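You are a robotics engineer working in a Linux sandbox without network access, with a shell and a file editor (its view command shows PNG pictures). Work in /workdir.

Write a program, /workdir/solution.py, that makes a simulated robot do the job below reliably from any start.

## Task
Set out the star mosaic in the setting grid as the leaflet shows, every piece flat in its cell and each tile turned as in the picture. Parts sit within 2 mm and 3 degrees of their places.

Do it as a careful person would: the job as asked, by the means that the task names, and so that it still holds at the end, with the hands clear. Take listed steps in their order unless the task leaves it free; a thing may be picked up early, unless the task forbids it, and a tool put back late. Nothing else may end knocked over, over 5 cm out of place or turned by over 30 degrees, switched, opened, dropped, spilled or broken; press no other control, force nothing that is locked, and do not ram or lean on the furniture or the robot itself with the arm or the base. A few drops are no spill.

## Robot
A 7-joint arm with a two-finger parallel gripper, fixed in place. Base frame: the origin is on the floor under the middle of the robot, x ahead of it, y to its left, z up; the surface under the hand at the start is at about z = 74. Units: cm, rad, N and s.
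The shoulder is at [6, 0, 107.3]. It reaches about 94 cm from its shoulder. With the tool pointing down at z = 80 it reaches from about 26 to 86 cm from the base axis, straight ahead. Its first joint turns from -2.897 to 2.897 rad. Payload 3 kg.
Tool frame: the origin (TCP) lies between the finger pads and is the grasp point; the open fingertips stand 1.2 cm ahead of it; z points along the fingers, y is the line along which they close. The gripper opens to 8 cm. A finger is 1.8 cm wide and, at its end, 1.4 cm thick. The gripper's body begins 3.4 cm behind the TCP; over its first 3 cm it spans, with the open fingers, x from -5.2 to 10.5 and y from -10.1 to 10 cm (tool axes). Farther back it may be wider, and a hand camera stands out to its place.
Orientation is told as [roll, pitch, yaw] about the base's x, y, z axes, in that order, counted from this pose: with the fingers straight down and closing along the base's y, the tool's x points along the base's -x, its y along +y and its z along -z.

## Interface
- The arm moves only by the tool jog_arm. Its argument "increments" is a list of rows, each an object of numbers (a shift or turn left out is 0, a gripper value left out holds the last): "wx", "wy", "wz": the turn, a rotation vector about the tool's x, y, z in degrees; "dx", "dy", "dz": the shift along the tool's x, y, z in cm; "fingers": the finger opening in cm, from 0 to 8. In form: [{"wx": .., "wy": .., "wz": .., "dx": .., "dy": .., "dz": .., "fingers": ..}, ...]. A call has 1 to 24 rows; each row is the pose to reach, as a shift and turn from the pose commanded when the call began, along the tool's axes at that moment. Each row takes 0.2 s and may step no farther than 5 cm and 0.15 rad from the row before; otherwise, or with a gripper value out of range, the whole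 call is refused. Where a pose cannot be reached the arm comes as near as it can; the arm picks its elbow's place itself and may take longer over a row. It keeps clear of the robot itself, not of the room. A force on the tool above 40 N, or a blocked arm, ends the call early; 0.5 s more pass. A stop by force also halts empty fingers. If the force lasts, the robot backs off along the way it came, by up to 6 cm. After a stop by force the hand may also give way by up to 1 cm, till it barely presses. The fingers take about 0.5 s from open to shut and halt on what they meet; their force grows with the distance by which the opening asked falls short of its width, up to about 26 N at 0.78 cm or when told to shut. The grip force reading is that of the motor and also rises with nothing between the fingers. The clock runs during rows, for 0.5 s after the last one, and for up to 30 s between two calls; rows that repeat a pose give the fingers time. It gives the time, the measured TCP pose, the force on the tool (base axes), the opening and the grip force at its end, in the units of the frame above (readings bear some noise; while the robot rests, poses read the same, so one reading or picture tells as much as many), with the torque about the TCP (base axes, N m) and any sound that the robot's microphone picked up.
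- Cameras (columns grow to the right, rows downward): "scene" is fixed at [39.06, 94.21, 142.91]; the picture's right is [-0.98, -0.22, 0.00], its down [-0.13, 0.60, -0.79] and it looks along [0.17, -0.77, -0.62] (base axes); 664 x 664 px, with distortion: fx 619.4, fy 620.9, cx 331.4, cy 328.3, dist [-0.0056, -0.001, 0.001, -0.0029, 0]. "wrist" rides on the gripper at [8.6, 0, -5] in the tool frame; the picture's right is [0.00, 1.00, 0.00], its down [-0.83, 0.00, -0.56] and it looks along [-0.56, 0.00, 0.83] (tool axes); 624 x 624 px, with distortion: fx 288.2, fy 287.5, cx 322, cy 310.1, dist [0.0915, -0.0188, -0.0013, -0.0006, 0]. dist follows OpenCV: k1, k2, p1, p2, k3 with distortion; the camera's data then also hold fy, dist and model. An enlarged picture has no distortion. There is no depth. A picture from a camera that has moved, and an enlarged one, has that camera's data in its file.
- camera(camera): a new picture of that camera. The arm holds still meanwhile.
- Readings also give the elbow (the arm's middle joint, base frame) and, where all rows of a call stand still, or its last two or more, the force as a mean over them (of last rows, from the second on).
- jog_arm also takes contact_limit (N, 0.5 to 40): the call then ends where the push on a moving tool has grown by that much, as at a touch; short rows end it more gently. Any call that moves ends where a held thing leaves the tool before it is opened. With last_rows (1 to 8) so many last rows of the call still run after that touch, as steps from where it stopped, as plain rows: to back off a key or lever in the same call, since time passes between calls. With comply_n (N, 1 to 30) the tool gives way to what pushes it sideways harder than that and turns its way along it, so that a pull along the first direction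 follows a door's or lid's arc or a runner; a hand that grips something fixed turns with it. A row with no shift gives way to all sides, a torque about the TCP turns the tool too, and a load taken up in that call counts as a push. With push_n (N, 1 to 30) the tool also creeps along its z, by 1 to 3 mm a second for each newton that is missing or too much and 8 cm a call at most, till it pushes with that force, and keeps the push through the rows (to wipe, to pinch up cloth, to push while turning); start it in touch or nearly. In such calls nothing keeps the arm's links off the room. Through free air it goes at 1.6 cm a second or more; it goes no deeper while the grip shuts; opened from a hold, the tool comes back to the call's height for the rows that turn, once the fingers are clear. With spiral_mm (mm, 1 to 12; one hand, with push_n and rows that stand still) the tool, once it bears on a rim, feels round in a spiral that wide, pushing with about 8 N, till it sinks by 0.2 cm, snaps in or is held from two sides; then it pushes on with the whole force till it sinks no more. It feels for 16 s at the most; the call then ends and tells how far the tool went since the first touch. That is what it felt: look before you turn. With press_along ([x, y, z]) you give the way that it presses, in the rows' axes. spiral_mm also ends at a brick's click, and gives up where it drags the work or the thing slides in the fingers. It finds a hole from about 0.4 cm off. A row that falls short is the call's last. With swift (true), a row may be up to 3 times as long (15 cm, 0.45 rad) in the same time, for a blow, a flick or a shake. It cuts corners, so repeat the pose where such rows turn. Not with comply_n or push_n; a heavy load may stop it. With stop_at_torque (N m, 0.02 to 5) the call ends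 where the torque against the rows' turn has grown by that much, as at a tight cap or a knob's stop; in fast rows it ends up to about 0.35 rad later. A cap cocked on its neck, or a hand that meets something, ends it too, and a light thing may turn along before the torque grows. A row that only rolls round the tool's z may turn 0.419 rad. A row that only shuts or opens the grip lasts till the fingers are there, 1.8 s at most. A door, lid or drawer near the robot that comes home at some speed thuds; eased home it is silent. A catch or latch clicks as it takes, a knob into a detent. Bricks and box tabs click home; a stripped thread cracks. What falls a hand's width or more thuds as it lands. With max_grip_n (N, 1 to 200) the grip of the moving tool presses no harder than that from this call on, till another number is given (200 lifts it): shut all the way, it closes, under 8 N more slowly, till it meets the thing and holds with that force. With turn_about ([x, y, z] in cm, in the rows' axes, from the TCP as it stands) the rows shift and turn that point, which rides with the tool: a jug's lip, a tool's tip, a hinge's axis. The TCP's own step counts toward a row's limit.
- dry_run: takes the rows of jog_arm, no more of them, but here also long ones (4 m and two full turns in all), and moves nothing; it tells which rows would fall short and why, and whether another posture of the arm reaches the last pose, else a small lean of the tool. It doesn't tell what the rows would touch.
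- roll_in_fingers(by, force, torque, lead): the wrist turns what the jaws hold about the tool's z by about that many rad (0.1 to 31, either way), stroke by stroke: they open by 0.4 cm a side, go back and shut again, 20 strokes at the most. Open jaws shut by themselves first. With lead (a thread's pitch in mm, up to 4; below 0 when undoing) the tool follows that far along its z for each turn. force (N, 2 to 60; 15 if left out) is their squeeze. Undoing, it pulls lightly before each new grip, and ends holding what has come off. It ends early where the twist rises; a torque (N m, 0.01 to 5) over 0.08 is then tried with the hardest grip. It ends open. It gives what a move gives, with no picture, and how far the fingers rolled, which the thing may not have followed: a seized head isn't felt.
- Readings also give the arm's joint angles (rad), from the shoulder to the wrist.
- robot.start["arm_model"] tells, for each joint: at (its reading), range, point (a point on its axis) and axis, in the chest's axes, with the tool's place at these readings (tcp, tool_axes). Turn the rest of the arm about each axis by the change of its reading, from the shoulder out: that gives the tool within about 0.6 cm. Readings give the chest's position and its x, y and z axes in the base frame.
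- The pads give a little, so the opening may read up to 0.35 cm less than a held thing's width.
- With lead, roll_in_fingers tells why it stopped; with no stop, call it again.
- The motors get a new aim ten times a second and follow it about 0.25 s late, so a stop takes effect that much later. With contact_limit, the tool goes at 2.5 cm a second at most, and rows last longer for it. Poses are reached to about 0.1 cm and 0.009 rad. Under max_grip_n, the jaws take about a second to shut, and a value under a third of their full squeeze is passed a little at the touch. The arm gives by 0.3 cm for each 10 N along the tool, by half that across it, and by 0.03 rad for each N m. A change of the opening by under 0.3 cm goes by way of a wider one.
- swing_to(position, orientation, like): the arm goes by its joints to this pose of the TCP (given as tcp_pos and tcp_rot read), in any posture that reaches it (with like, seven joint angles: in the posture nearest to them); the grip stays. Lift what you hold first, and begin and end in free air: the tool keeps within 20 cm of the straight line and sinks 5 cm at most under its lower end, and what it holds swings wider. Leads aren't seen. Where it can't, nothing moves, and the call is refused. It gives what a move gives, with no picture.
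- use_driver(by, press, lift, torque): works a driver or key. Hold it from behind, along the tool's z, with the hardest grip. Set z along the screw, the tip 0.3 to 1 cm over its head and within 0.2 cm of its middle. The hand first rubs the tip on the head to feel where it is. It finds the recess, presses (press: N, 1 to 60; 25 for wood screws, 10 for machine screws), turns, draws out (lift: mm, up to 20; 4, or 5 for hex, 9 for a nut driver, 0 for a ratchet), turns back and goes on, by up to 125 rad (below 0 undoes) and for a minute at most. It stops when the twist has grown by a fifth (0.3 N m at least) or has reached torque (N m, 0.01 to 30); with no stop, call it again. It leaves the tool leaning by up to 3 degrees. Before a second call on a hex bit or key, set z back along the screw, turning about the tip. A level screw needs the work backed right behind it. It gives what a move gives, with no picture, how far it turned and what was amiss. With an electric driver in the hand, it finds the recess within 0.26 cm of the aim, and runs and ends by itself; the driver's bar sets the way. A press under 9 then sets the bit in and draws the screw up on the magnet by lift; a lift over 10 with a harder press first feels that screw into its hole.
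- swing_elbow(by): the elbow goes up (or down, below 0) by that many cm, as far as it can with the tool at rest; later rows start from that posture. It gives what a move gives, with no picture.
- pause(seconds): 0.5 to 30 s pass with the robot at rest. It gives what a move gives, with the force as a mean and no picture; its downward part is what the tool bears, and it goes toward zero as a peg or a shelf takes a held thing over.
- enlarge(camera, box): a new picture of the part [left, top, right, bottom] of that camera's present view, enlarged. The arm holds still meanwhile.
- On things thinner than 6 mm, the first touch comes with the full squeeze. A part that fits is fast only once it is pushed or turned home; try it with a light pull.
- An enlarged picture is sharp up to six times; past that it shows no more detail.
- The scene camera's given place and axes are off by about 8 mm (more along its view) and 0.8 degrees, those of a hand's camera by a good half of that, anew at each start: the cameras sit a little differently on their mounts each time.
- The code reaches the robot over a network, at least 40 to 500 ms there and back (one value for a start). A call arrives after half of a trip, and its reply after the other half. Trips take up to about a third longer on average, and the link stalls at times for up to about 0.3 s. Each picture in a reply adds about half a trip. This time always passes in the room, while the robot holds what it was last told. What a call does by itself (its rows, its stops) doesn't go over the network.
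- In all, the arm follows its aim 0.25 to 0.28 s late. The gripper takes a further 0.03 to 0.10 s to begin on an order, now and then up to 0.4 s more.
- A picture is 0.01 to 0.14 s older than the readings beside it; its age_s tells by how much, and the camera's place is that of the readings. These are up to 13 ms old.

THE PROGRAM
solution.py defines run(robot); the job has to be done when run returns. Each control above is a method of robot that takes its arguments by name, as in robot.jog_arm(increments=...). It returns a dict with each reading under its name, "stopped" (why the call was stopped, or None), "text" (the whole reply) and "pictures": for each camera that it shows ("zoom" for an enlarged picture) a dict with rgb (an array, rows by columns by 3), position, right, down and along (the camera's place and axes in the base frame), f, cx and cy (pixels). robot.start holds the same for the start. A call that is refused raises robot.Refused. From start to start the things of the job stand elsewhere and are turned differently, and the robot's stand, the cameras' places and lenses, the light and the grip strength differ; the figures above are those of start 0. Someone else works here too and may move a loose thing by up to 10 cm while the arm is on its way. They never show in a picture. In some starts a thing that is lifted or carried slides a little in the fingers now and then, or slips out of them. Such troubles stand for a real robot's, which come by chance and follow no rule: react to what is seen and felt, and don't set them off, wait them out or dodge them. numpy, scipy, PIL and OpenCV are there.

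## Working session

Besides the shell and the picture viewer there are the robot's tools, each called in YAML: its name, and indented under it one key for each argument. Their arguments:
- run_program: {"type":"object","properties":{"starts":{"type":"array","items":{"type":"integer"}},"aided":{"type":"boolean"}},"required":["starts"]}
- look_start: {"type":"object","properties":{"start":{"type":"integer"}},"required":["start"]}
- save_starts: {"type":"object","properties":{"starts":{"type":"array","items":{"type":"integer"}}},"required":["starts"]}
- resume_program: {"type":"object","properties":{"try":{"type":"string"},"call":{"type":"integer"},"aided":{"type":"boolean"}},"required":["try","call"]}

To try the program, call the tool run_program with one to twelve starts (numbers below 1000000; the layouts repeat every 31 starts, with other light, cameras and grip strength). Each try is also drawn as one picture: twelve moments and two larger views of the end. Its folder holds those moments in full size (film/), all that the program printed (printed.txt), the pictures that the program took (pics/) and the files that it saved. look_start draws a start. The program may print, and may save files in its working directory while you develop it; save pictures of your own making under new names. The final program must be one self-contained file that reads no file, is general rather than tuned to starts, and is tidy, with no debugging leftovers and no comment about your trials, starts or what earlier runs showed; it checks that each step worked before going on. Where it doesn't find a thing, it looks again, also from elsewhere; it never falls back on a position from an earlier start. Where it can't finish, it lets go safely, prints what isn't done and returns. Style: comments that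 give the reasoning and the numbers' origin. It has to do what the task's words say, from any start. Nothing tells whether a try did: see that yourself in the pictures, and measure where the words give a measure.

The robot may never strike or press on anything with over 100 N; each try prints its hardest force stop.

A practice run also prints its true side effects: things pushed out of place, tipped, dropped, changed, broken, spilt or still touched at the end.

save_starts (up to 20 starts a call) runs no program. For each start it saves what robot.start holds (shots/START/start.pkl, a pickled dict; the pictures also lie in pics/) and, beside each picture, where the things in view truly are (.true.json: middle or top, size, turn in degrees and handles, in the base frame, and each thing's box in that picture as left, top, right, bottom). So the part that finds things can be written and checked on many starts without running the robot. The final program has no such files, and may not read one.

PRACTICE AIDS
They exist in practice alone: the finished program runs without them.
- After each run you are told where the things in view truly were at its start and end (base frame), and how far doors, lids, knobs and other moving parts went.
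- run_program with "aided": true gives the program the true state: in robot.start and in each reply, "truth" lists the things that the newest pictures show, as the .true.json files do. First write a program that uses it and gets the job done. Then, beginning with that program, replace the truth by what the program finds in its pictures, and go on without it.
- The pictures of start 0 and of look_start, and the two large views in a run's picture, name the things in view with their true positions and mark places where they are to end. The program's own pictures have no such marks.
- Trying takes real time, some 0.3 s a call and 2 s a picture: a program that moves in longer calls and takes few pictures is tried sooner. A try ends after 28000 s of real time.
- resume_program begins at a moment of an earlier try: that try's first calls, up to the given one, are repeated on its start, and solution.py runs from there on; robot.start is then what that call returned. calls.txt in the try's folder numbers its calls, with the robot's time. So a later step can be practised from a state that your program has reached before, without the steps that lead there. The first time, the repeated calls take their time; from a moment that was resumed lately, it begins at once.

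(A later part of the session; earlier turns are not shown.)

```bash
cd /workdir && sed -n 1,520p solution.py
```

```text
"""Sets out the star mosaic in the setting grid, step by step as the leaflet shows.

The hand camera is first calibrated on the grid's four screws and the grid's height is
felt. Each piece is then looked at from close by, pinched by its top few millimetres (so
that the fingertips stay above the pieces already set), measured in the hand, lowered into
its cell, let go, and checked by sight and by touch. Pieces that the upright hand cannot
reach or grip are first slid or carried to a free spot. Units are cm, rad and N; poses are
4 x 4 matrices.
"""
import itertools
from collections import namedtuple

import cv2
import numpy as np
from scipy import fft, ndimage
from scipy.optimize import least_squares, linprog
from scipy.spatial.transform import Rotation

# The pieces and the grid, measured in enlarged pictures and by touch. A piece's frame
# lies in the middle of its top face, the grid's frame in the middle of its cells' floor.
THICK = 1.0
ROUNDING = 0.12                   # the radius of a piece's edges
HALF = {"sun": (2.4, 2.4), "point": (2.4, 2.4), "diamond": (2.4, 2.4), "strip": (10.2, 0.9)}
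COUNTS = {"sun": 4, "point": 8, "diamond": 4, "strip": 4}
SAME_TURNS = {"sun": (0,), "point": (0,), "diamond": (0, 1, 2, 3), "strip": (0, 2)}
SUN_DISC, SUN_RING = 3.47, 3.87   # radii about the tile's (+, +) corner
DIAMOND = 1.07                    # half the red diamond's diagonal
PITCH = 5.2                       # from rib to rib
RIM = 11.5                        # from the grid's middle to its screws and strip channels
GRID_HALF = 13.1
PLATE = 0.8                       # the cells' floor above the table
RIB = 0.5                         # wedge-shaped, so a cell catches a piece 0.17 off
SCREW = 0.58                      # the screw heads above the cells' floor

# The leaflet: an A3 card that leans back by 30 degrees on a stand.
CARD_HEIGHT, CARD_LEAN = 26.5, np.radians(30)
BOX_DEPTH, BOX_HEIGHT = 11.0, 7.0   # the stock boxes' room, behind the card's foot
TABLE = 74.0                        # as the robot's description gives it; felt exactly later

# The hand (tool axes): the fingers from the robot's description, the rest from pictures.
TIP = 1.2                         # fingertips ahead of the TCP
FINGER_WIDE, FINGER_THICK = 1.8, 1.4
HAND_BOXES = (((-2.2, 2.2), (-10.3, 10.3), (-9.5, -3.4)),     # the fingers' rail
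              ((-5.3, 3.2), (-3.0, 3.0), (-10.0, -5.0)),      # its middle
              ((3.2, 10.5), (-2.5, 2.5), (-9.0, -4.0)),       # camera
              ((-7.5, 4.5), (-7.5, 7.5), (-15.0, -11.0)))     # wrist
DOWN = np.diag([-1.0, 1.0, -1.0, 1.0])                        # the tool at zero angles


class Setback(Exception):
    """A step that didn't work and may be tried anew."""


class Trouble(Exception):
    """Something that keeps the job from going on."""


# ---------------------------------------------------------------- geometry

def pose(at=(0, 0, 0), turn=(0, 0, 0)):
    """The pose with this position and rotation vector."""
    matrix = np.eye(4)
    matrix[:3, :3] = Rotation.from_rotvec(turn).as_matrix()
    matrix[:3, 3] = at
    return matrix


def flat(at, yaw=0.0):
    return pose(at, (0, 0, yaw))


def levelled(matrix):
    return flat(matrix[:3, 3], yaw_of(matrix))


def raised(matrix, height):
    return pose((0, 0, height)) @ matrix


def inverse(matrix):
    return np.linalg.inv(matrix)


def place_points(matrix, points):
    return np.asarray(points, float) @ matrix[:3, :3].T + matrix[:3, 3]


def turn_of(matrix):
    return Rotation.from_matrix(matrix[:3, :3]).as_rotvec()


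def yaw_of(matrix):
    return np.arctan2(matrix[1, 0] - matrix[0, 1], matrix[0, 0] + matrix[1, 1])


def tilt_of(matrix):
    return np.arccos(min(1.0, abs(matrix[2, 2])))


def wrap(angle):
    return (angle + np.pi) % (2 * np.pi) - np.pi


def apart(a, b):
    """The level distance between two poses."""
    return np.hypot(*(a[:2, 3] - b[:2, 3]))


def part_way(start, end, share):
    rest = inverse(start) @ end
    return start @ pose(share * rest[:3, 3], share * turn_of(rest))


def box_points(spans, step=np.inf):
    """Points that fill a box, no farther apart than step (its corners by default)."""
    axes = [np.linspace(a, b, max(2, int(np.ceil((b - a) / step)) + 1)) for a, b in spans]
    return np.stack(np.meshgrid(*axes, indexing="ij"), -1).reshape(-1, 3)


def ramp(value, zero, one):
    return np.clip((value - zero) / (one - zero), 0, 1)


class Piece:
    """A tile or strip. The (+, +) corner is a sun's middle and a point's blue corner."""

    def __init__(self, kind, where, score=0.0, failures=0, doubts=0):
        self.kind, self.pose, self.score = kind, where, score
        self.failures = failures   # grasps and looks that came to nothing
        self.doubts = doubts       # grows with each look that should have shown it and did not

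    def points(self, step=np.inf):
        a, b = HALF[self.kind]
        return place_points(self.pose, box_points(((-a, a), (-b, b), (-THICK, 0)), step))

    def top_at(self, points, margin):
        """The height of the top face at these points, or -inf beside it."""
        normal, middle = self.pose[:3, 2], self.pose[:3, 3]
        level = points[..., :2] - middle[:2]
        rise = -(level @ normal[:2]) / normal[2]
        local = level @ self.pose[:2, :2] + rise[..., None] * self.pose[2, :2]
        over = np.all(np.abs(local) < np.add(HALF[self.kind], margin), -1)
        return np.where(over, middle[2] + rise, -np.inf)


Slot = namedtuple("Slot", "name kind pose")


def mosaic(grid):
    """The places of the pieces, in the order of the leaflet's steps.

    Each step is one piece, repeated in quarter turns about the middle. The suns meet in
    the middle; each point has its blue corner at a corner of the block of suns.
    """
    inner, outer = PITCH / 2, 1.5 * PITCH
    steps = ((2, "sun", inner, inner, 2), (3, "point", outer, inner, 1),
             (4, "point", outer, -inner, 2), (5, "diamond", outer, outer, 0),
             (6, "strip", RIM, 0, 1))
    return [Slot(f"step {step}, {kind} {n + 1}", kind,
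                 grid @ flat((0, 0, 0), n * np.pi / 2) @ flat((x, y, THICK), turn * np.pi / 2))
            for step, kind, x, y, turn in steps for n in range(4)]


def misfit(found, wanted, kind):
    """How far a piece is from a pose: level shift, turn, and its corners' worst height."""
    offset = inverse(wanted) @ found
    turn = min(abs(wrap(yaw_of(offset) - n * np.pi / 2)) for n in SAME_TURNS[kind])
    rise = abs(offset[2, 3]) + np.abs(offset[2, :2]) @ HALF[kind]
    return np.hypot(*offset[:2, 3]), turn, rise


# ---------------------------------------------------------------- pictures

def camera_pose(picture):
    axes = np.array([picture[name] for name in ("right", "down", "along")], float).T
    return pose(picture["position"], Rotation.from_matrix(axes).as_rotvec())


# The hand camera as the robot's description states it, in tool axes.
STATED_MOUNT = pose((8.6, 0, -5.12), Rotation.from_euler("xyz", (-34.2, 0, 90), True).as_rotvec())


class View:
    """A picture, the pose it was taken from, and which of its pixels show the table."""

    def __init__(self, picture, gap=None):
        self.raw, self.gap, self.stated = picture["rgb"], gap, camera_pose(picture)
        self.tool = self.stated @ inverse(STATED_MOUNT)
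        self.focal = np.array([picture["f"], picture.get("fy", picture["f"])], float)
        self.centre = np.array([picture["cx"], picture["cy"]]) - 0.5   # from pixel edges to middles
        self.dist = picture.get("dist", np.zeros(5))
        self.correct(np.eye(4), 1.0)

    def correct(self, mount, balance):
        """Applies the camera's error on its mount and a colour balance."""
        self.camera, self.rgb = self.stated @ mount, (self.raw * balance).astype(np.float32)
        self.clear = np.zeros(self.raw.shape[:2], np.uint8)
        self.clear[2:-2, 2:-2] = 1
        if self.gap is not None:
            self.hide_hand(self.gap)

    def project(self, points, camera=None):
        """The pixels of points; those far outside the field of view go to -1000."""
        local = place_points(inverse(self.camera if camera is None else camera), points)
        depth = np.maximum(local[..., 2], 1e-3)
        x, y = local[..., 0] / depth, local[..., 1] / depth
        r2 = x * x + y * y
        k1, k2, p1, p2, k3 = self.dist
        radial = 1 + r2 * (k1 + r2 * (k2 + r2 * k3))
        bent = np.stack([x * radial + 2 * p1 * x * y + p2 * (r2 + 2 * x * x),
                         y * radial + p1 * (r2 + 2 * y * y) + 2 * p2 * x * y], -1)
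        return np.where(r2[..., None] < 3.5, bent * self.focal + self.centre, -1000.0)

    def hide(self, points):
        """Marks the pixels that the convex hull of these points covers."""
        pixels = self.project(points)
        pixels = pixels[pixels[:, 0] != -1000.0]
        if len(pixels) > 2:
            cv2.fillConvexPoly(self.clear, cv2.convexHull(np.int32(pixels)), 0)

    def hide_hand(self, gap):
        for side in (-1, 1):
            pad = ((-1.0, 1.0), (gap / 2 + 0.03, gap / 2 + 1.55), (-1.0, TIP + 0.1))
            root = ((-1.3, 1.3), (gap / 2 + 0.2, gap / 2 + 3.0), (-3.6, -2.2))
            neck = ((-1.1, 1.1), (gap / 2 + 0.1, gap / 2 + 1.8), (-1.0, -0.6))
            for boxes in ((pad,), (neck, root)):
                corners = np.vstack([box_points(box) for box in boxes]) * (1, side, 1)
                self.hide(place_points(self.tool, corners))
        self.hide(place_points(self.tool, box_points(((-3, 2.2), (-10, 10), (-7, -3.3)), 1.0)))

    def sample(self, pixels, image=None):
        """The colours at a 2-D array of pixels, and whether each is in clear view."""
        pixels = pixels.astype(np.float32)
        colours = cv2.remap(self.rgb if image is None else image, pixels, None, cv2.INTER_LINEAR)
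        return colours, cv2.remap(self.clear, pixels, None, cv2.INTER_NEAREST) > 0


class Map:
    """A view as seen from straight above: the plane of a frame, to scale.

    Rows run along the frame's x and columns along its y.
    """

    def __init__(self, view, frame, half, scale):
        self.frame, self.scale = frame, scale
        self.middle = np.round(np.multiply(half, scale) * np.ones(2)).astype(int)
        index = np.stack(np.indices(2 * self.middle + 1), -1)
        self.points = self.point(index)
        # Smoothing first keeps fine grain from folding into the coarser map.
        distance = np.linalg.norm(view.camera[:3, 3] - frame[:3, 3])
        blur = 0.35 * view.focal[0] / distance / scale
        image = cv2.GaussianBlur(view.rgb, (0, 0), blur) if blur > 0.5 else view.rgb
        self.rgb, self.seen = view.sample(view.project(self.points), image)
        self.light = self.rgb.mean(-1) + 2
        red, green, blue = np.moveaxis(self.rgb + 2, -1, 0)
        self.warm, self.red = (red - blue) / (red + blue), (red - green) / (red + green)

    def point(self, index):
        level = (np.asarray(index) - self.middle) / self.scale
        return level @ self.frame[:3, :2].T + self.frame[:3, 3]

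    def stencil(self, radius, yaw):
        """The x and y of a template's pixels, in a frame turned by yaw against the map's."""
        count = int(np.ceil(radius * self.scale))
        u, v = (np.indices((2 * count + 1,) * 2) - count) / self.scale
        return u * np.cos(yaw) + v * np.sin(yaw), v * np.cos(yaw) - u * np.sin(yaw)


def correlator(image, radius):
    """A function that slides a centred template (up to this radius) over the image."""
    shape = [fft.next_fast_len(size + 2 * radius + 1, True) for size in image.shape]
    spectrum = fft.rfft2(image.astype(np.float32), shape)

    def correlate(template):
        start = template.shape[0] // 2
        product = spectrum * fft.rfft2(template[::-1, ::-1].astype(np.float32), shape)
        whole = fft.irfft2(product, shape)
        return whole[start:start + image.shape[0], start:start + image.shape[1]]
    return correlate


def unit_sum(weights):
    return weights / weights.sum()


# ---------------------------------------------------------------- the grid and the leaflet

def find_grid(view, frame, half, yaws):
    """The likeliest pose of the empty grid in a frame's plane, and its score (0 to 1).

    It is told by its colour (a grey square on wood) and by its dark lines together.
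    """
    top = Map(view, frame, half, 4.0)
    shade = np.log(top.light)
    lines = cv2.morphologyEx(shade, cv2.MORPH_BLACKHAT, np.ones((5, 5), np.uint8))
    inside = ndimage.binary_erosion(top.seen, iterations=2)
    radius = 23.0
    lines_at = correlator(ramp(lines, 0.02, 0.2) * inside, int(radius * top.scale))
    # Under any colour cast the wood is warmer than the grid by about 0.35.
    grey = (0.2 - np.clip(top.warm, -0.15, 0.5)) / 0.35
    grey_at = correlator(grey * top.seen, int(radius * top.scale))
    best = (-1.0, frame)
    for yaw in yaws:
        x, y = top.stencil(radius, yaw)
        out = np.maximum(abs(x), abs(y))
        off_rib = np.minimum(*(abs((v + PITCH / 2) % PITCH - PITCH / 2) for v in (x, y)))
        field = out < 2 * PITCH + 0.5
        ribs = unit_sum(field * ramp(off_rib, 0.45, 0.1)) - unit_sum(field * (off_rib > 0.8))
        square = unit_sum(out < GRID_HALF) - unit_sum(abs(out - GRID_HALF - 1.5) < 1.2)
        score = np.sqrt(np.clip(lines_at(ribs), 0, 1) * np.clip(grey_at(square), 0, 1))
        index = np.unravel_index(score.argmax(), score.shape)
        if score[index] > best[0]:
            best = (score[index], flat(top.point(index), yaw_of(frame) + yaw))
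    return best


def screw_points(grid):
    return place_points(grid, [(x, y, SCREW) for x in (-RIM, RIM) for y in (-RIM, RIM)])


def find_screw(view, point, radius):
    """The pixel of the dark socket in a screw's head near this point, or None."""
    top = Map(view, flat(point), radius + 0.7, 50.0)
    if not top.seen.all():
        return None
    shade, blob = np.log(top.light), 0
    for size in (0.13 * top.scale, 0.2 * top.scale):
        xx, yy, xy = (ndimage.gaussian_filter(shade, size, order) * size ** 2
                      for order in ((2, 0), (0, 2), (1, 1)))
        blob = blob + np.maximum(xx * yy - xy ** 2, 0) * (xx > 0)
    blob[np.linalg.norm(top.points - point, axis=-1) > radius] = 0
    index = np.unravel_index(blob.argmax(), blob.shape)
    if blob[index] < 3e-4:
        return None
    return view.project(top.point(ndimage.center_of_mass(np.maximum(blob - 0.8 * blob[index], 0))))


def sight_screws(views, grids, radius):
    """The screws that each view shows within radius of where its grid has them."""
    return [(v, s, pixel) for v, (view, grid) in enumerate(zip(views, grids))
            for s, point in enumerate(screw_points(grid))
            if (pixel := find_screw(view, point, radius)) is not None]


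def calibrate(views, sights, grid, floor=None):
    """The hand camera's true place on its mount and the grid's pose, from sights of the screws.

    A sight is (view number, screw number, pixel). Upright views cannot tell the camera's
    height on the hand from the grid's height: a felt floor settles that. Also returns
    each sight's error in pixels.
    """
    def unpack(x):
        return pose(x[:3], x[3:6]), grid @ flat(x[6:9], x[9])

    def pixel_errors(x):
        mount, found = unpack(x)
        screws = screw_points(found)
        return np.array([views[v].project(screws[s], views[v].stated @ mount) - pixel
                         for v, s, pixel in sights]).reshape(-1, 2)

    def residuals(x):
        # A sight is good to 0.2 px, the mount as stated to 0.6 cm and 0.012 rad.
        height = 0.0 if floor is None else (grid[2, 3] + x[8] - floor) / 0.005
        return np.r_[(pixel_errors(x) * trust[:, None]).ravel() / 0.2,
                     x[:6] / np.repeat((0.6, 0.012), 3), height]

    x, trust = np.zeros(10), np.ones(len(sights))
    for outlier in (4.0, 2.0, 1.0, 0.5, 0.5, 0.5):
        x = least_squares(residuals, x, x_scale="jac").x
        errors = np.linalg.norm(pixel_errors(x), axis=1)
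        trust = 1 / (1 + (errors / outlier) ** 2)
    return (*unpack(x), errors)


def find_card(view, table):
    """The middle of the leaflet's foot (x pointing behind it) and half its width, or None.

    table is the grid's frame at the table's height; the card stands beyond the grid.
    """
    # The map begins 2 beyond the grid, whose rim is nearly as pale as the card.
    top = Map(view, table @ pose((GRID_HALF + 11, 0, 0)), (9, 36), 6.0)
    white = top.seen & (abs(top.warm) < 0.16) & (top.light > 1.15 * np.median(top.light[:8]))
    # Tiles are narrower than 8 cm, so only the card's blank lower margin holds such a line.
    white = cv2.morphologyEx(white.astype(np.uint8), cv2.MORPH_OPEN,
                             np.ones((2, int(8 * top.scale) | 1), np.uint8))
    columns = np.flatnonzero(white.any(0))
    if len(columns) < 30 * top.scale:
        return None
    rows = white[:, columns].argmax(0).astype(float)
    middle = abs(columns - np.median(columns)) < 15 * top.scale
    line = least_squares(lambda k: k[0] * columns[middle] + k[1] - rows[middle],
                         (0.0, np.median(rows)), loss="cauchy").x
    foot = columns[abs(np.polyval(line, columns) - rows) < 0.7 * top.scale]
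    ends = top.point([(np.polyval(line, c), c) for c in (foot.min(), foot.max())])
    along = ends[1] - ends[0]
    if not 41 < np.linalg.norm(along) < 46:   # A3 is 42 wide; less means that an end is hidden
        return None
    return flat(ends.mean(0), np.arctan2(-along[0], along[1])), np.linalg.norm(along) / 2


# ---------------------------------------------------------------- the pieces

# Colours as they come out once the picture is balanced on the grid's grey.
GREY = 130.0
BLUE, ORANGE, CREAM, RED = np.array([(40, 62, 125), (181, 130, 35), (205, 192, 172), (154, 69, 43)])
ANY = np.zeros(3)

# How freely a fit may shift and turn a piece, along and about the piece's own axes.
LYING = np.array([1, 1, 1e-4, 1e-5, 1e-5, 0.3])
SUNK = np.array([0.03, 0.03, 1, 1e-5, 1e-5, 0.01])
FREE = np.array([1, 1, 1, 0.2, 0.2, 0.3])


def colour_classes(top):
    """How much each pixel of a map looks like each glaze, from 0 to 1.

    Balanced, warm is 0.3 on wood, 0 on the grid, 0.1 on cream, 0.7 on orange and -0.5 on
    blue; red is 0.15 on wood and 0.37 on red. Cream is 2.2 times as light as wood, the
    grid 1.4 times and a strip 0.4 times. The limits leave room for shadow and glare.
    """
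    wood = top.seen & (abs(top.warm - 0.3) < 0.08) & (top.red < 0.2)
    grey = top.seen & (abs(top.warm) < 0.04)
    levels = np.r_[top.light[wood], top.light[grey] / 1.4]
    light = top.light / (np.median(levels) if len(levels) else GREY / 1.4)
    neutral = ramp(top.warm, 0.22, 0.15) * ramp(top.warm, -0.2, -0.1)
    tinted = np.maximum(ramp(top.warm, 0.015, 0.055), ramp(light, 1.7, 2.0))
    yellowish = ramp(top.warm, 0.38, 0.5) * ramp(top.red, 0.3, 0.25)
    classes = {"blue": ramp(top.warm, -0.06, -0.22),
               "orange": yellowish * ramp(light, 0.5, 0.8),
               "red": ramp(top.red, 0.18, 0.26),
               "cream": neutral * tinted * ramp(light, 0.9, 1.25),
               "black": neutral * (0.45 + 0.55 * ramp(light, 0.95, 0.65))}
    return {name: share * top.seen for name, share in classes.items()}


def pattern(kind, x, y):
    """Where a piece shows which glaze, and a band just round it."""
    a, b = HALF[kind]
    out = np.maximum(abs(x) - a, abs(y) - b)
    face = ramp(out, 0.0, -0.25)
    if kind == "sun":
        radius = np.hypot(x - a, y - b)
        parts = {"orange": radius < SUN_DISC - 0.1, "blue": radius > SUN_RING + 0.1}
    elif kind == "point":
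        parts = {"blue": x + y > 0.15, "cream": x + y < -0.15}
    elif kind == "diamond":
        parts = {"red": abs(x) + abs(y) < DIAMOND - 0.15, "cream": abs(x) + abs(y) > DIAMOND + 0.2}
    else:
        parts = {"black": True}
    # A strip's side is as black as its top, so the band keeps farther off.
    near = 0.6 if kind == "strip" else 0.15
    band = (out > near) & (out < near + 0.6)
    return {name: face * part for name, part in parts.items()}, band


def spot_pieces(view, frame, half, kinds):
    """Pieces whose top lies near a frame's plane, by their patterns; good to about 0.3 cm."""
    top = Map(view, frame, half, 4.0)
    radius = int(13 * top.scale)
    shares = {name: correlator(share, radius) for name, share in colour_classes(top).items()}
    found = []
    for kind in kinds:
        period = 2 * np.pi / len(SAME_TURNS[kind])
        yaws = np.arange(0, period, np.radians(2.5 if kind == "strip" else 7.5))
        scores = np.ones((len(yaws), *top.seen.shape), np.float32)
        for score, yaw in zip(scores, yaws):
            parts, band = pattern(kind, *top.stencil(np.hypot(*HALF[kind]) + 1.6, yaw))
            # A glaze should end at the outline, and for a strip that is all there is to go by.
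            outside = (0.9 if kind == "strip" else 0.35) * unit_sum(band)
            for name, part in parts.items():
                score *= np.clip(shares[name](unit_sum(part) - outside), 0, 1) ** (1 / len(parts))
        peaks = (scores == ndimage.maximum_filter(scores, 9, mode="wrap")) & (scores > 0.4)
        found += [Piece(kind, flat(top.point((row, column)), yaw_of(frame) + yaws[turn]),
                        scores[turn, row, column]) for turn, row, column in np.argwhere(peaks)]
    return found


def overlap(a, b):
    """Whether two finds claim the same room, so that only one of them can be true.

    Strips may lie across each other, and a clear find may lie on a piece of another kind.
    """
    under, top = sorted((a, b), key=lambda piece: piece.pose[2, 3])
    crossed = a.kind == b.kind == "strip" and misfit(a.pose, b.pose, a.kind)[1] > 0.2
    stacked = a.kind != b.kind and top.score > 0.7 and (top.pose - under.pose)[2, 3] > 0.3
    tops = (a.top_at(b.pose[:3, 3], 0.6), b.top_at(a.pose[:3, 3], 0.6))
    return np.isfinite(tops).any() and not crossed and not stacked


def same_piece(a, b, within):
    shift, turn, _ = misfit(a.pose, b.pose, a.kind)
    return a.kind == b.kind and shift < within and turn < 0.15


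def distinct(pieces):
    """The pieces, best first, without those that overlap a better one."""
    kept = []
    for piece in sorted(pieces, key=lambda piece: -piece.score):
        if not any(overlap(piece, other) for other in kept):
            kept.append(piece)
    return kept


def edges(kind, eye):
    """Points on the edges that an eye sees, all in the piece's frame.

    Returns the points, their tangents, the change of colour towards the tangent's left
    (zero where any will do) and the number of the edge each lies on: 0 to 3 are the
    outline, 1 and 3 being a strip's ends.
    """
    a, b = HALF[kind]
    lines = []

    def line(start, end, z, change):
        start, end = np.r_[start, z], np.r_[end, z]
        length = np.linalg.norm(end - start)
        count = int(np.clip(length / 0.25, 8, 36))
        share = np.linspace(0.25 / length, 1 - 0.25 / length, count)[:, None]
        tangents = np.tile((end - start) / length, (count, 1))
        lines.append((start + share * (end - start), tangents, change))
```

```bash
cd /workdir && sed -n 520,1010p solution.py
```

```text
        lines.append((start + share * (end - start), tangents, change))

    corners = np.array([(a, b), (-a, b), (-a, -b), (a, -b)])
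    for start, end in zip(corners, np.roll(corners, -1, 0)):
        middle = (start + end) / 2
        outward = middle / np.linalg.norm(middle)
        slant = np.arctan2((eye[:2] - middle) @ outward, abs(eye[2]))
        # The line of sight grazes a rounded edge inside the sharp corner. On a black strip
        # the edge also mirrors what lies behind, as if it were 2.5 times as round.
        inset = ROUNDING * (1 + (abs(np.sin(slant)) - 1) / np.cos(slant)) * outward
        if kind != "strip":
            line(start - inset * (slant < 0), end - inset * (slant < 0), 0, ANY)
        elif slant >= 0:
            line(start, end, -THICK, ANY)   # its side is as black as its top
        elif slant > -1.15:
            line(start - 2.5 * inset, end - 2.5 * inset, 0, ANY)
        else:
            lines.append((np.zeros((0, 3)), np.zeros((0, 3)), ANY))   # too grazing to be trusted
    if kind == "point":
        line((-a, b), (a, -b), 0, BLUE - CREAM)
    elif kind == "diamond":
        tips = DIAMOND * np.array([(1, 0), (0, 1), (-1, 0), (0, -1)])
        for start, end in zip(tips, np.roll(tips, -1, 0)):
            line(start, end, 0, RED - CREAM)
    elif kind == "sun":
        angle = np.linspace(np.pi + 0.1, 1.5 * np.pi - 0.1, 18)
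        ray = np.c_[np.cos(angle), np.sin(angle), 0 * angle]
        for radius, change in ((SUN_DISC, ORANGE - CREAM), (SUN_RING, CREAM - BLUE)):
            lines.append(((*HALF[kind], 0) + radius * ray, np.cross((0, 0, 1), ray), change))
    counts = [len(points) for points, _, _ in lines]
    return (np.vstack([points for points, _, _ in lines]), np.vstack([way for _, way, _ in lines]),
            np.repeat([change for _, _, change in lines], counts, 0),
            np.repeat(np.arange(len(lines)), counts))


Trace = namedtuple("Trace", "points normals pixels strength scale line")


def trace_edges(view, kind, where, window):
    """Where the picture shows a piece's edges, searched within window cm across each."""
    points, tangents, changes, line = edges(kind, (inverse(where) @ view.camera)[:3, 3])
    world = place_points(where, points)
    pixels = view.project(world)
    along = view.project(place_points(where, points + 0.08 * tangents)) - pixels
    # Pictures run clockwise, so the tangent's left on the top face is (dy, -dx) there.
    normals = along[:, ::-1] * (1, -1) / (np.linalg.norm(along, axis=1, keepdims=True) + 1e-9)
    lefts = np.cross((0, 0, 1), tangents)
    aside = view.project(place_points(where, points + 0.08 * lefts)) - pixels
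    scale = np.maximum(np.sum(aside * normals, 1) / 0.08,
                       0.7 * view.focal[0] / np.linalg.norm(world - view.camera[:3, 3], axis=1))
    scale = np.minimum(scale, 80.0)
    reach = np.maximum(window * scale, 2.0)
    step = max(0.5, reach.max() / 24)
    count = int(np.ceil((reach.max() + 3) / step))
    offsets = np.arange(-count, count + 1) * step
    across = pixels[:, None] + offsets[:, None] * normals[:, None]
    samples = [view.sample(across + shift * along[:, None]) for shift in (-1.5, -0.5, 0.5, 1.5)]
    colours = np.mean([colour for colour, _ in samples], 0)
    seen = np.all([clear for _, clear in samples], 0)
    blur = max(1.0, 0.012 * np.median(scale), step)
    slope = ndimage.gaussian_filter1d(colours, blur / step, 1, order=1) * 2.5 * blur / step
    slope /= ndimage.gaussian_filter1d(colours.mean(-1), 2 * blur / step, 1)[..., None] + 30
    size = np.linalg.norm(changes, axis=1, keepdims=True)
    strength = np.where(size > 0, np.einsum("ijk,ik->ij", slope, changes / (size + 1e-9)),
                        np.linalg.norm(slope, axis=-1))
    strength *= ndimage.minimum_filter1d(seen, 2 * int(2 / step + 0.5) + 1, 1)
    peak = np.zeros(strength.shape, bool)
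    peak[:, 1:-1] = (strength[:, 1:-1] > strength[:, :-2]) & (strength[:, 1:-1] >= strength[:, 2:])
    off = abs(offsets / reach[:, None])
    merit = np.sqrt(np.maximum(strength, 0)) * np.where(off <= 1, 1 - 0.7 * off ** 2, 0) * peak
    at = np.clip(merit.argmax(1), 1, 2 * count - 1)
    rows = np.arange(len(at))
    before, here, after = (strength[rows, at + shift] for shift in (-1, 0, 1))
    bend = np.minimum(before - 2 * here + after, -1e-9)
    between = np.clip(0.5 * (before - after) / bend, -0.5, 0.5)   # the top of a parabola
    pixels = pixels + (offsets[at] + between * step)[:, None] * normals
    keep = np.all(seen | (abs(offsets) > 3), 1)
    return Trace(*(values[keep] for values in
                   (points, normals, pixels, here * (merit[rows, at] > 0), scale, line)))


def fit_piece(view, kind, start, spread, windows=(0.5, 0.3, 0.15, 0.1)):
    """Fits a piece's edges to a picture. Its score is the share of them that were met."""
    def errors(x):
        pixels = view.project(place_points(moved(x), trace.points))
        return np.sum((pixels - trace.pixels) * trace.normals, 1)

    def moved(x):
        return start @ pose(x[:3], x[3:])

    x, unsure = np.zeros(6), 0.035
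    if kind == "strip":
        # Highlights make its edges twice as unsure as a tile's; they hardly tell depth or roll.
        unsure, spread = 0.07, spread * (1, 1, 0.1, 0.03, 0.1, 1)
    for window in windows:
        trace = trace_edges(view, kind, moved(x), max(window, 3 * unsure))
        if len(trace.points) < 30:
            return Piece(kind, start, 0.0)
        # Steps under 6 % of the brightness are grain, and no edge is better than 0.7 px.
        trust = ramp(trace.strength, 0.06, 0.25)
        noise = np.maximum(unsure * trace.scale, 0.7)
        for _ in range(3):
            error = errors(x)
            slopes = np.stack([(errors(x + 1e-4 * unit) - error) / 1e-4 for unit in np.eye(6)], 1)
            stray = error / np.maximum(noise, 0.3 * window * trace.scale)
            weight = trust / noise ** 2 / (1 + stray ** 2) ** 2
            normal = slopes.T @ (weight[:, None] * slopes) + np.diag(spread ** -2.0)
            x -= np.linalg.solve(normal, slopes.T @ (weight * error) + x / spread ** 2)
    return Piece(kind, moved(x), fit_score(kind, trace, abs(errors(x)) / noise))


def fit_score(kind, trace, strays):
    """The geometric mean, over groups of edges that each must show, of the share that does."""
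    met = ramp(trace.strength, 0.05, 0.1) * ramp(strays, 2.0, 1.0)
    lines = np.flatnonzero(np.bincount(trace.line) > 3)
    if kind == "strip":
        # Only an end tells where along its line a strip lies. It outdoes the wood's grain.
        end_met = ramp(trace.strength, 0.15, 0.3) * ramp(strays, 3.0, 2.0)
        met = np.where(trace.line % 2, end_met, met)
        # A neighbour may hide the foot of its long side.
        met = np.maximum(met, 0.4 * (trace.line % 2 == 0) * (trace.points[:, 2] < 0))
        groups = [lines[lines == n] for n in lines] + [[]] * (not any(lines % 2))
    else:
        # The glaze's edges count as much as the outline: they tell a tile's kind and turn.
        groups = [lines[lines < 4], lines[lines >= 4]]
    shares = [np.mean([met[trace.line == n].mean() for n in group] or 0.0) for group in groups]
    return np.prod(shares) ** (1 / len(shares))


def likeliest(fits):
    """The best of some fits. A strip's outline may fit a higher pose too, so that counts less."""
    return max(fits, key=lambda fit: fit.score - 0.25 * (fit.kind == "strip") * fit.pose[2, 3])


def looks_black(view, where):
    """Whether a strip lies here rather than blue tiles or grey grid, which have like edges."""
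    top = Map(view, where, np.subtract(HALF["strip"], 0.3), 4.0)
    return (top.seen.any() and np.percentile(top.light[top.seen], 40) < 0.5 * GREY
            and np.mean(top.warm[top.seen] < -0.25) < 0.05)


def fit_riding(view, slot, near, height):
    """The best fit of a piece that rides on its cell, or near a pose, at about this height."""
    shifts = np.arange(-3, 3.1, 0.6) if slot.kind == "strip" else (-0.5, 0, 0.5)
    places = [near] + [slot.pose @ pose((shift, 0, 0)) for shift in shifts]
    return likeliest(fit_piece(view, slot.kind, raised(where, height - where[2, 3]), FREE)
                     for where in places)


def find_askew(view, felt):
    """A strip across its channel where a top was felt, or None. A fit goes for the channel."""
    for find in distinct(spot_pieces(view, raised(levelled(felt), -THICK / 2), 14, ["strip"])):
        along, across = (inverse(find.pose) @ felt)[:2, 3]
        if misfit(find.pose, felt, "strip")[1] > 0.1 and abs(along) < 6 and abs(across) < 2.4:
            # It is taken to be centred where its height is known.
            return Piece("strip", find.pose @ pose((along, 0, THICK / 2)))
    return None


def find_at_cell(view, slot, near):
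    """A slot's piece, seated there or riding on what is round the cell, or None."""
    fit = fit_piece(view, slot.kind, slot.pose, LYING, (0.3, 0.15, 0.1))
    if fit.score < 0.75 or apart(fit.pose, slot.pose) > 0.12:
        level = slot.pose[2, 3]
        riding = fit_riding(view, slot, near, np.clip(near[2, 3], level + RIB / 2, level + THICK))
        fit = riding if riding.score > fit.score + 0.1 else fit
    if fit.score > 0.45 and same_piece(fit, slot, 3.5):
        return fit
    # A strip's edges may be lost in shadow or glare: touch has to tell.
    return Piece(slot.kind, slot.pose) if slot.kind == "strip" else None


# ---------------------------------------------------------------- the arm

# The last joint lets the upright hand turn this far from the arm's own direction.
YAW_RANGE = (-1.8, 3.4)
SLIDE = 13   # the longest slide: it has to fit into one call


def tool_pose(reply):
    return pose(reply["tcp_pos"], Rotation.from_euler("xyz", reply["tcp_rot"]).as_rotvec()) @ DOWN


def upright(at, yaw):
    return flat(at, yaw) @ DOWN


class Arm:
    """Moves the tool between poses in the base frame.

    Rows count from the commanded pose, which no reading gives, so it is kept in aim.
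    """

    def __init__(self, robot):
        self.robot = robot
        self.read(robot.start)
        self.aim = self.tool
        self.shoulder = np.add(robot.start["chest position"], robot.start["arm_model"]["point"][1])

    def read(self, reply):
        self.tool, self.gap = tool_pose(reply), reply["finger_gap"]
        self.joints = np.array(reply["joint angles"])

    def bearing(self, where):
        return np.arctan2(*(where[:2, 3] - self.shoulder[:2])[::-1])

    def wrist_turn(self, tool):
        """The tool's yaw from the arm's direction, counted so that it never crosses the stop."""
        middle = np.mean(YAW_RANGE)
        return middle + wrap(yaw_of(tool @ DOWN) - self.bearing(tool) - middle)

    def spare_reach(self, tool):
        """How much farther the arm could stretch, from the lengths in its model.

        The sixth joint lies 20.7 behind the TCP and 8.8 to the side, at most 71.4 from
        the shoulder.
        """
        way = tool[:3, 3] - self.shoulder
        along = way @ tool[:3, 2]
        return 71.4 - np.hypot(along - 20.7, np.sqrt(way @ way - along ** 2) - 8.8)

    def reaches(self, tool):
        return self.spare_reach(tool) > 0.3 and YAW_RANGE[0] < self.wrist_turn(tool) < YAW_RANGE[1]

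    def glide(self, start, end, step, turn=0.14, eased=True):
        """The poses of a straight move in steps up to these; yaw and lean change apart."""
        def parts(tool):
            yaw = self.bearing(tool) + self.wrist_turn(tool)
            return np.r_[tool[:3, 3], turn_of(tool @ DOWN @ flat((0, 0, 0), -yaw)), yaw]

        first, change = parts(start), parts(end) - parts(start)
        steps = max(np.linalg.norm(change[:3]) / step,
                    (np.linalg.norm(change[3:6]) + abs(change[6])) / turn, 0.1)
        # The eased move is 1.5 times as fast as its mean at its fastest.
        shares = np.linspace(0, 1, int(np.ceil(steps * (1.5 if eased else 1))) + 1)[1:]
        if eased:
            shares = shares ** 2 * (3 - 2 * shares)
        return [pose(x[:3], x[3:6]) @ upright((0, 0, 0), x[6])
                for x in first + shares[:, None] * change]

    def rows(self, poses):
        names = ("dx", "dy", "dz", "wx", "wy", "wz")
        return [dict(zip(names, np.r_[offset[:3, 3], np.degrees(turn_of(offset))].tolist()))
                for offset in inverse(self.aim) @ np.array(poses)]

    def can_pass(self, stations):
        """Whether the robot itself finds the way through these poses within reach."""
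        for turn in (0.5, 0.8, 1.2, 2.0):
            poses = [p for start, end in zip([self.aim] + stations, stations)
                     for p in self.glide(start, end, 30 * turn, turn, eased=False)]
            if len(poses) <= 24:
                break
        try:
            return "would fall short" not in self.robot.dry_run(increments=self.rows(poses))
        except self.robot.Refused:
            return False

    def follow(self, poses, fingers=None, **options):
        """Runs through poses. Returns whether a touch ended that, under a contact limit."""
        for first in range(0, len(poses), 24):
            part = poses[first:first + 24]
            rows = self.rows(part)
            if fingers is not None:
                rows[0]["fingers"] = float(np.clip(fingers, 0, 8))
            try:
                reply = self.robot.jog_arm(increments=rows, **options)
            except self.robot.Refused as refusal:
                raise Setback(f"a move was refused: {refusal}")
            self.read(reply)
            stopped = reply["stopped"]
            if stopped and "row's line" in stopped:
                way = part[-1][:3, 3] - self.aim[:3, 3]
                share = (self.tool[:3, 3] - self.aim[:3, 3]) @ way / (way @ way + 1e-9)
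                self.aim = part_way(self.aim, part[-1], np.clip(share, -0.5, 1.5))
                return True
            if stopped or "out of reach" in reply["text"]:
                self.aim = self.tool
                raise Setback(stopped or "a pose was out of reach")
            self.aim = part[-1]
        return False

    def move(self, target, step=2.0, fingers=None):
        self.follow(self.glide(self.aim, target, step), fingers)

    def feel(self, target, limit=3.0):
        """Creeps to a pose, or till it touches; 0.1 a row keeps the overshoot to a few newtons."""
        return self.follow(self.glide(self.aim, target, 0.1, eased=False), contact_limit=limit)

    def drag(self, shift):
        """Shifts the fingertips sideways while they bear down with 4 N on what they touch."""
        poses = self.glide(self.aim, pose(shift) @ self.aim, SLIDE / 21.5, eased=False)
        self.follow([self.aim] * 2 + poses, push_n=4, press_along=(-self.aim[2, :3]).tolist())
        self.aim = self.tool

    def set_fingers(self, gap):
        self.follow([self.aim] * 2, gap)

    def take_bearings(self):
        """Draws aim towards the reading, in free air. Every stop leaves it a little unsure.

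        Friction alone holds the tool up to 0.3 off its aim, so less is only partly believed.
        """
        far = np.linalg.norm((self.tool - self.aim)[:3, 3]) > 0.35
        self.aim = part_way(self.aim, self.tool, 0.9 if far else 0.25)

    def is_twisted(self):
        """Whether the elbow has gone far to a side, or the forearm has rolled over."""
        return abs(self.joints[2]) > 1.0 or abs(self.joints[4]) > 1.5

    def unwind(self, target):
        """Swings the empty hand to an upright pose, in the arm's plain elbow-up posture."""
        like = np.array([self.bearing(target), 0.2, 0, 2.1, 0, 0.8, -self.wrist_turn(target)])
        try:
            self.read(self.robot.swing_to(position=target[:3, 3].tolist(), like=like.tolist(),
                                          orientation=[0.0, 0.0, float(yaw_of(target @ DOWN))]))
        except self.robot.Refused as refusal:
            raise Setback(f"a swing was refused: {refusal}")
        self.aim = self.tool


# ---------------------------------------------------------------- what is known of the table

def box_edges(spans, step):
    points = box_points(spans, step)
    return points[np.sum((points == points.min(0)) | (points == points.max(0)), 1) >= 2]


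BODY = np.vstack([box_edges(box, 1.0) for box in HAND_BOXES])


def fingertips(gap):
    spans = ((-FINGER_WIDE / 2, FINGER_WIDE / 2), (gap / 2, gap / 2 + FINGER_THICK), (TIP, TIP))
    tip = box_points(spans, 0.5)
    return np.unique(np.vstack([tip, tip * (1, -1, 1)]), axis=0)


def slid_to(where, eye, height):
    """A pose moved along an eye's line of sight to another height."""
    sight = where[:3, 3] - eye[:3, 3]
    return pose(sight * (height - where[2, 3]) / sight[2]) @ where


def is_near(piece, view):
    """Within 25 a tile looks 2 px wider for each cm that it lies higher, and is seldom missed."""
    return np.linalg.norm((piece.pose - view.camera)[:3, 3]) < 25


def lookalikes(find, eye, height):
    """Where a find may lie at this height. A strip's ends are hard to spot among other things."""
    shifts = (0, -0.8, 0.8, -1.6, 1.6, -2.4, 2.4) if find.kind == "strip" else (0,)
    return [slid_to(find.pose @ pose((shift, 0, 0)), eye, height) for shift in shifts]


class Bench:
    """The grid, the leaflet, the loose pieces and those already set."""

    def __init__(self, grid, card, card_half):
        self.grid, self.card, self.card_half = grid, card, card_half
        self.table = grid[2, 3] - PLATE
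        self.loose, self.seated = [], {}
        self.hints = []   # black bands that fit no lying strip, but may be one that has fallen

    def card_points(self):
        slope = box_points(((0, 0), (-self.card_half, self.card_half), (0, CARD_HEIGHT)), 2.0)
        slope[:, 0] = slope[:, 2] * np.tan(CARD_LEAN)
        return place_points(self.card, slope)

    def mark_spots(self):
        """Notes where pieces may be put down: the box round those found is surely table."""
        places = place_points(inverse(self.grid), [self.grid[:3, 3]] +
                              [piece.pose[:3, 3] for piece in self.loose if piece.score > 0.6])
        spans = (*zip(places.min(0)[:2], places.max(0)[:2]), (THICK - PLATE,) * 2)
        self.spots = place_points(self.grid, np.unique(box_points(spans, 1.5), axis=0))

    def off_spots(self, where):
        return np.linalg.norm(self.spots - where[:3, 3], axis=1).min()

    def over_grid(self, points, margin):
        local = place_points(inverse(self.grid), points)
        return np.abs(local[..., :2]).max(-1) < GRID_HALF + margin

    def way_past_grid(self, points):
        """How far points beyond the grid have to go sideways to get past it, with 1.5 to spare."""
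        ahead, aside, _ = place_points(inverse(self.grid), points).T
        way = GRID_HALF + 1.5 - max(aside.min(), -aside.max())
        return max(0.0, way) * (ahead.max() > GRID_HALF)

    def surface(self, points, margin, skip=()):
        """The height of whatever lies under these points, or within margin of them."""
        height = np.where(self.over_grid(points, margin), self.grid[2, 3] + RIB, self.table)
        for piece in [*self.loose, *self.seated.values()]:
            if piece not in skip:
                height = np.maximum(height, piece.top_at(points, margin))
        behind, along, _ = np.moveaxis(place_points(inverse(self.card), points), -1, 0)
        card = np.clip(behind / np.tan(CARD_LEAN), 0, CARD_HEIGHT)
        card = np.where(abs(along) < self.card_half + 0.7, card, 0)
        return np.maximum(height, self.table + np.maximum(card, BOX_HEIGHT * (behind > BOX_DEPTH)))

    def room(self, tools, points, margin, skip=()):
        """How high points of the tool stay above everything, at each of these poses."""
        world = np.array([place_points(tool, points) for tool in tools])
        return np.min(world[..., 2] - self.surface(world, margin, skip), -1)

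    def lies_flat(self, piece):
        return abs(piece.pose[2, 3] - self.table - THICK) < 0.1 and tilt_of(piece.pose) < 0.02

    def loose_of(self, kind):
        return [piece for piece in self.loose if piece.kind == kind]

    def seated_of(self, kind):
        return [piece for piece in self.seated.values() if piece.kind == kind]

    def misses(self, kind):
        return len(self.loose_of(kind) + self.seated_of(kind)) < COUNTS[kind]

    def is_credible(self, piece):
        """Ribs and shadows can look like a propped piece, so a faint one has to be missing."""
        known = [other for other in self.loose_of(piece.kind)
                 if self.lies_flat(other) and other.score > 0.75 and not other.doubts]
        missing = len(known + self.seated_of(piece.kind)) < COUNTS[piece.kind]
        return piece.doubts < 3 and (missing or self.lies_flat(piece) or piece.score > 0.8)

    def pieces_at(self, points, margin):
        return {piece for piece in self.loose if np.isfinite(piece.top_at(points, margin)).any()}

    def forget(self, pieces):
        self.loose = [piece for piece in self.loose if piece not in pieces]

    def pieces_on(self, piece):
        return {other for other in self.pieces_at(piece.points(1.0), -0.2)
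                if other.pose[2, 3] > piece.pose[2, 3] + 0.3}

    def rested(self, kind, where):
        """The lowest pose at this place in which a piece lies on top of all that is there."""
        a, b = HALF[kind]
        level, base = levelled(where), box_points(((-a, a), (-b, b), (1, 1)), 0.6)
        find = Piece(kind, where)
        itself = [piece for piece in self.loose_of(kind) if same_piece(piece, find, 3)
                  or overlap(piece, find) and apart(piece.pose, where) < 1.5]
        under = self.surface(place_points(level, base), -0.1, itself)
        plane = linprog((0, 0, 1), -base, -under, bounds=((-0.4, 0.4), (-0.4, 0.4), (None, None))).x
        return raised(level, plane[2] + THICK - where[2, 3]) @ pose(turn=(plane[1], -plane[0], 0))

    def measure(self, view, rough):
        """The exact pose of a find. A piece lies flat on the table unless something props it."""
        lying = self.measure_level(view, rough, self.table + THICK)
        if lying.score > 0.75:
            return lying
        propped = self.measure_propped(view, rough)
        if is_near(rough, view):
            stacked = self.measure_level(view, rough, self.table + 2 * THICK)   # on what it hides
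            propped = stacked if stacked.score > max(0.85, propped.score - 0.03) else propped
        return propped if propped.score > max(0.6, lying.score + 0.15) else lying

    def measure_level(self, view, rough, top):
        """A fit of a find as lying level beside the grid, with its top at this height.

        What was spotted may be the piece's side and shadow as well as its top. Among so many
        starts some fit by chance, so only a clear fit outdoes the first one.
        """
        fits = []
        for depth in (0, THICK / 2, THICK):
            for guess in lookalikes(rough, view.camera, top - depth):
                start = Piece(rough.kind, levelled(raised(guess, depth)))
                on_grid = self.over_grid(start.points(2.0), -0.5).any()
                fits.append(start if on_grid else fit_piece(view, rough.kind, start.pose, LYING))
                if fits[-1].score > 0.85:
                    return fits[-1]
        return fits[0]

    def measure_propped(self, view, rough):
        """The best fit of a find among the poses in which other things would hold it up."""
        def can_rest(where):
            # Between the ribs a piece may lie up to their height lower.
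            sunk = 0.2 + RIB * self.over_grid(Piece(kind, where).points(2.0), 0).any()
            top = self.rested(kind, where)[2, 3]
            return top > self.table + THICK + 0.2 and -0.3 < top - where[2, 3] < sunk

        def settle(fit):
            lowered = slid_to(fit.pose, view.camera, self.rested(kind, fit.pose)[2, 3])
            return fit_piece(view, kind, self.rested(kind, lowered), LYING)

        kind, starts = rough.kind, [rough.pose]
        for height in self.table + np.arange(1.5, 3.1, 0.3):
            rests = (self.rested(kind, guess) for guess in lookalikes(rough, view.camera, height))
            starts += [raised(rest, height - rest[2, 3]) for rest in rests]
        fits = [fit_piece(view, kind, start, FREE) for start in starts if can_rest(start)]
        # A tile whose side is taken for its top seems to float. A clear one is fitted anew.
        fits += [settle(fit) for fit in fits
                 if kind != "strip" and fit.score > 0.7 and not can_rest(fit.pose)]
        fits = [fit for fit in fits if fit.score > 0.5 and tilt_of(fit.pose) < 0.5
```

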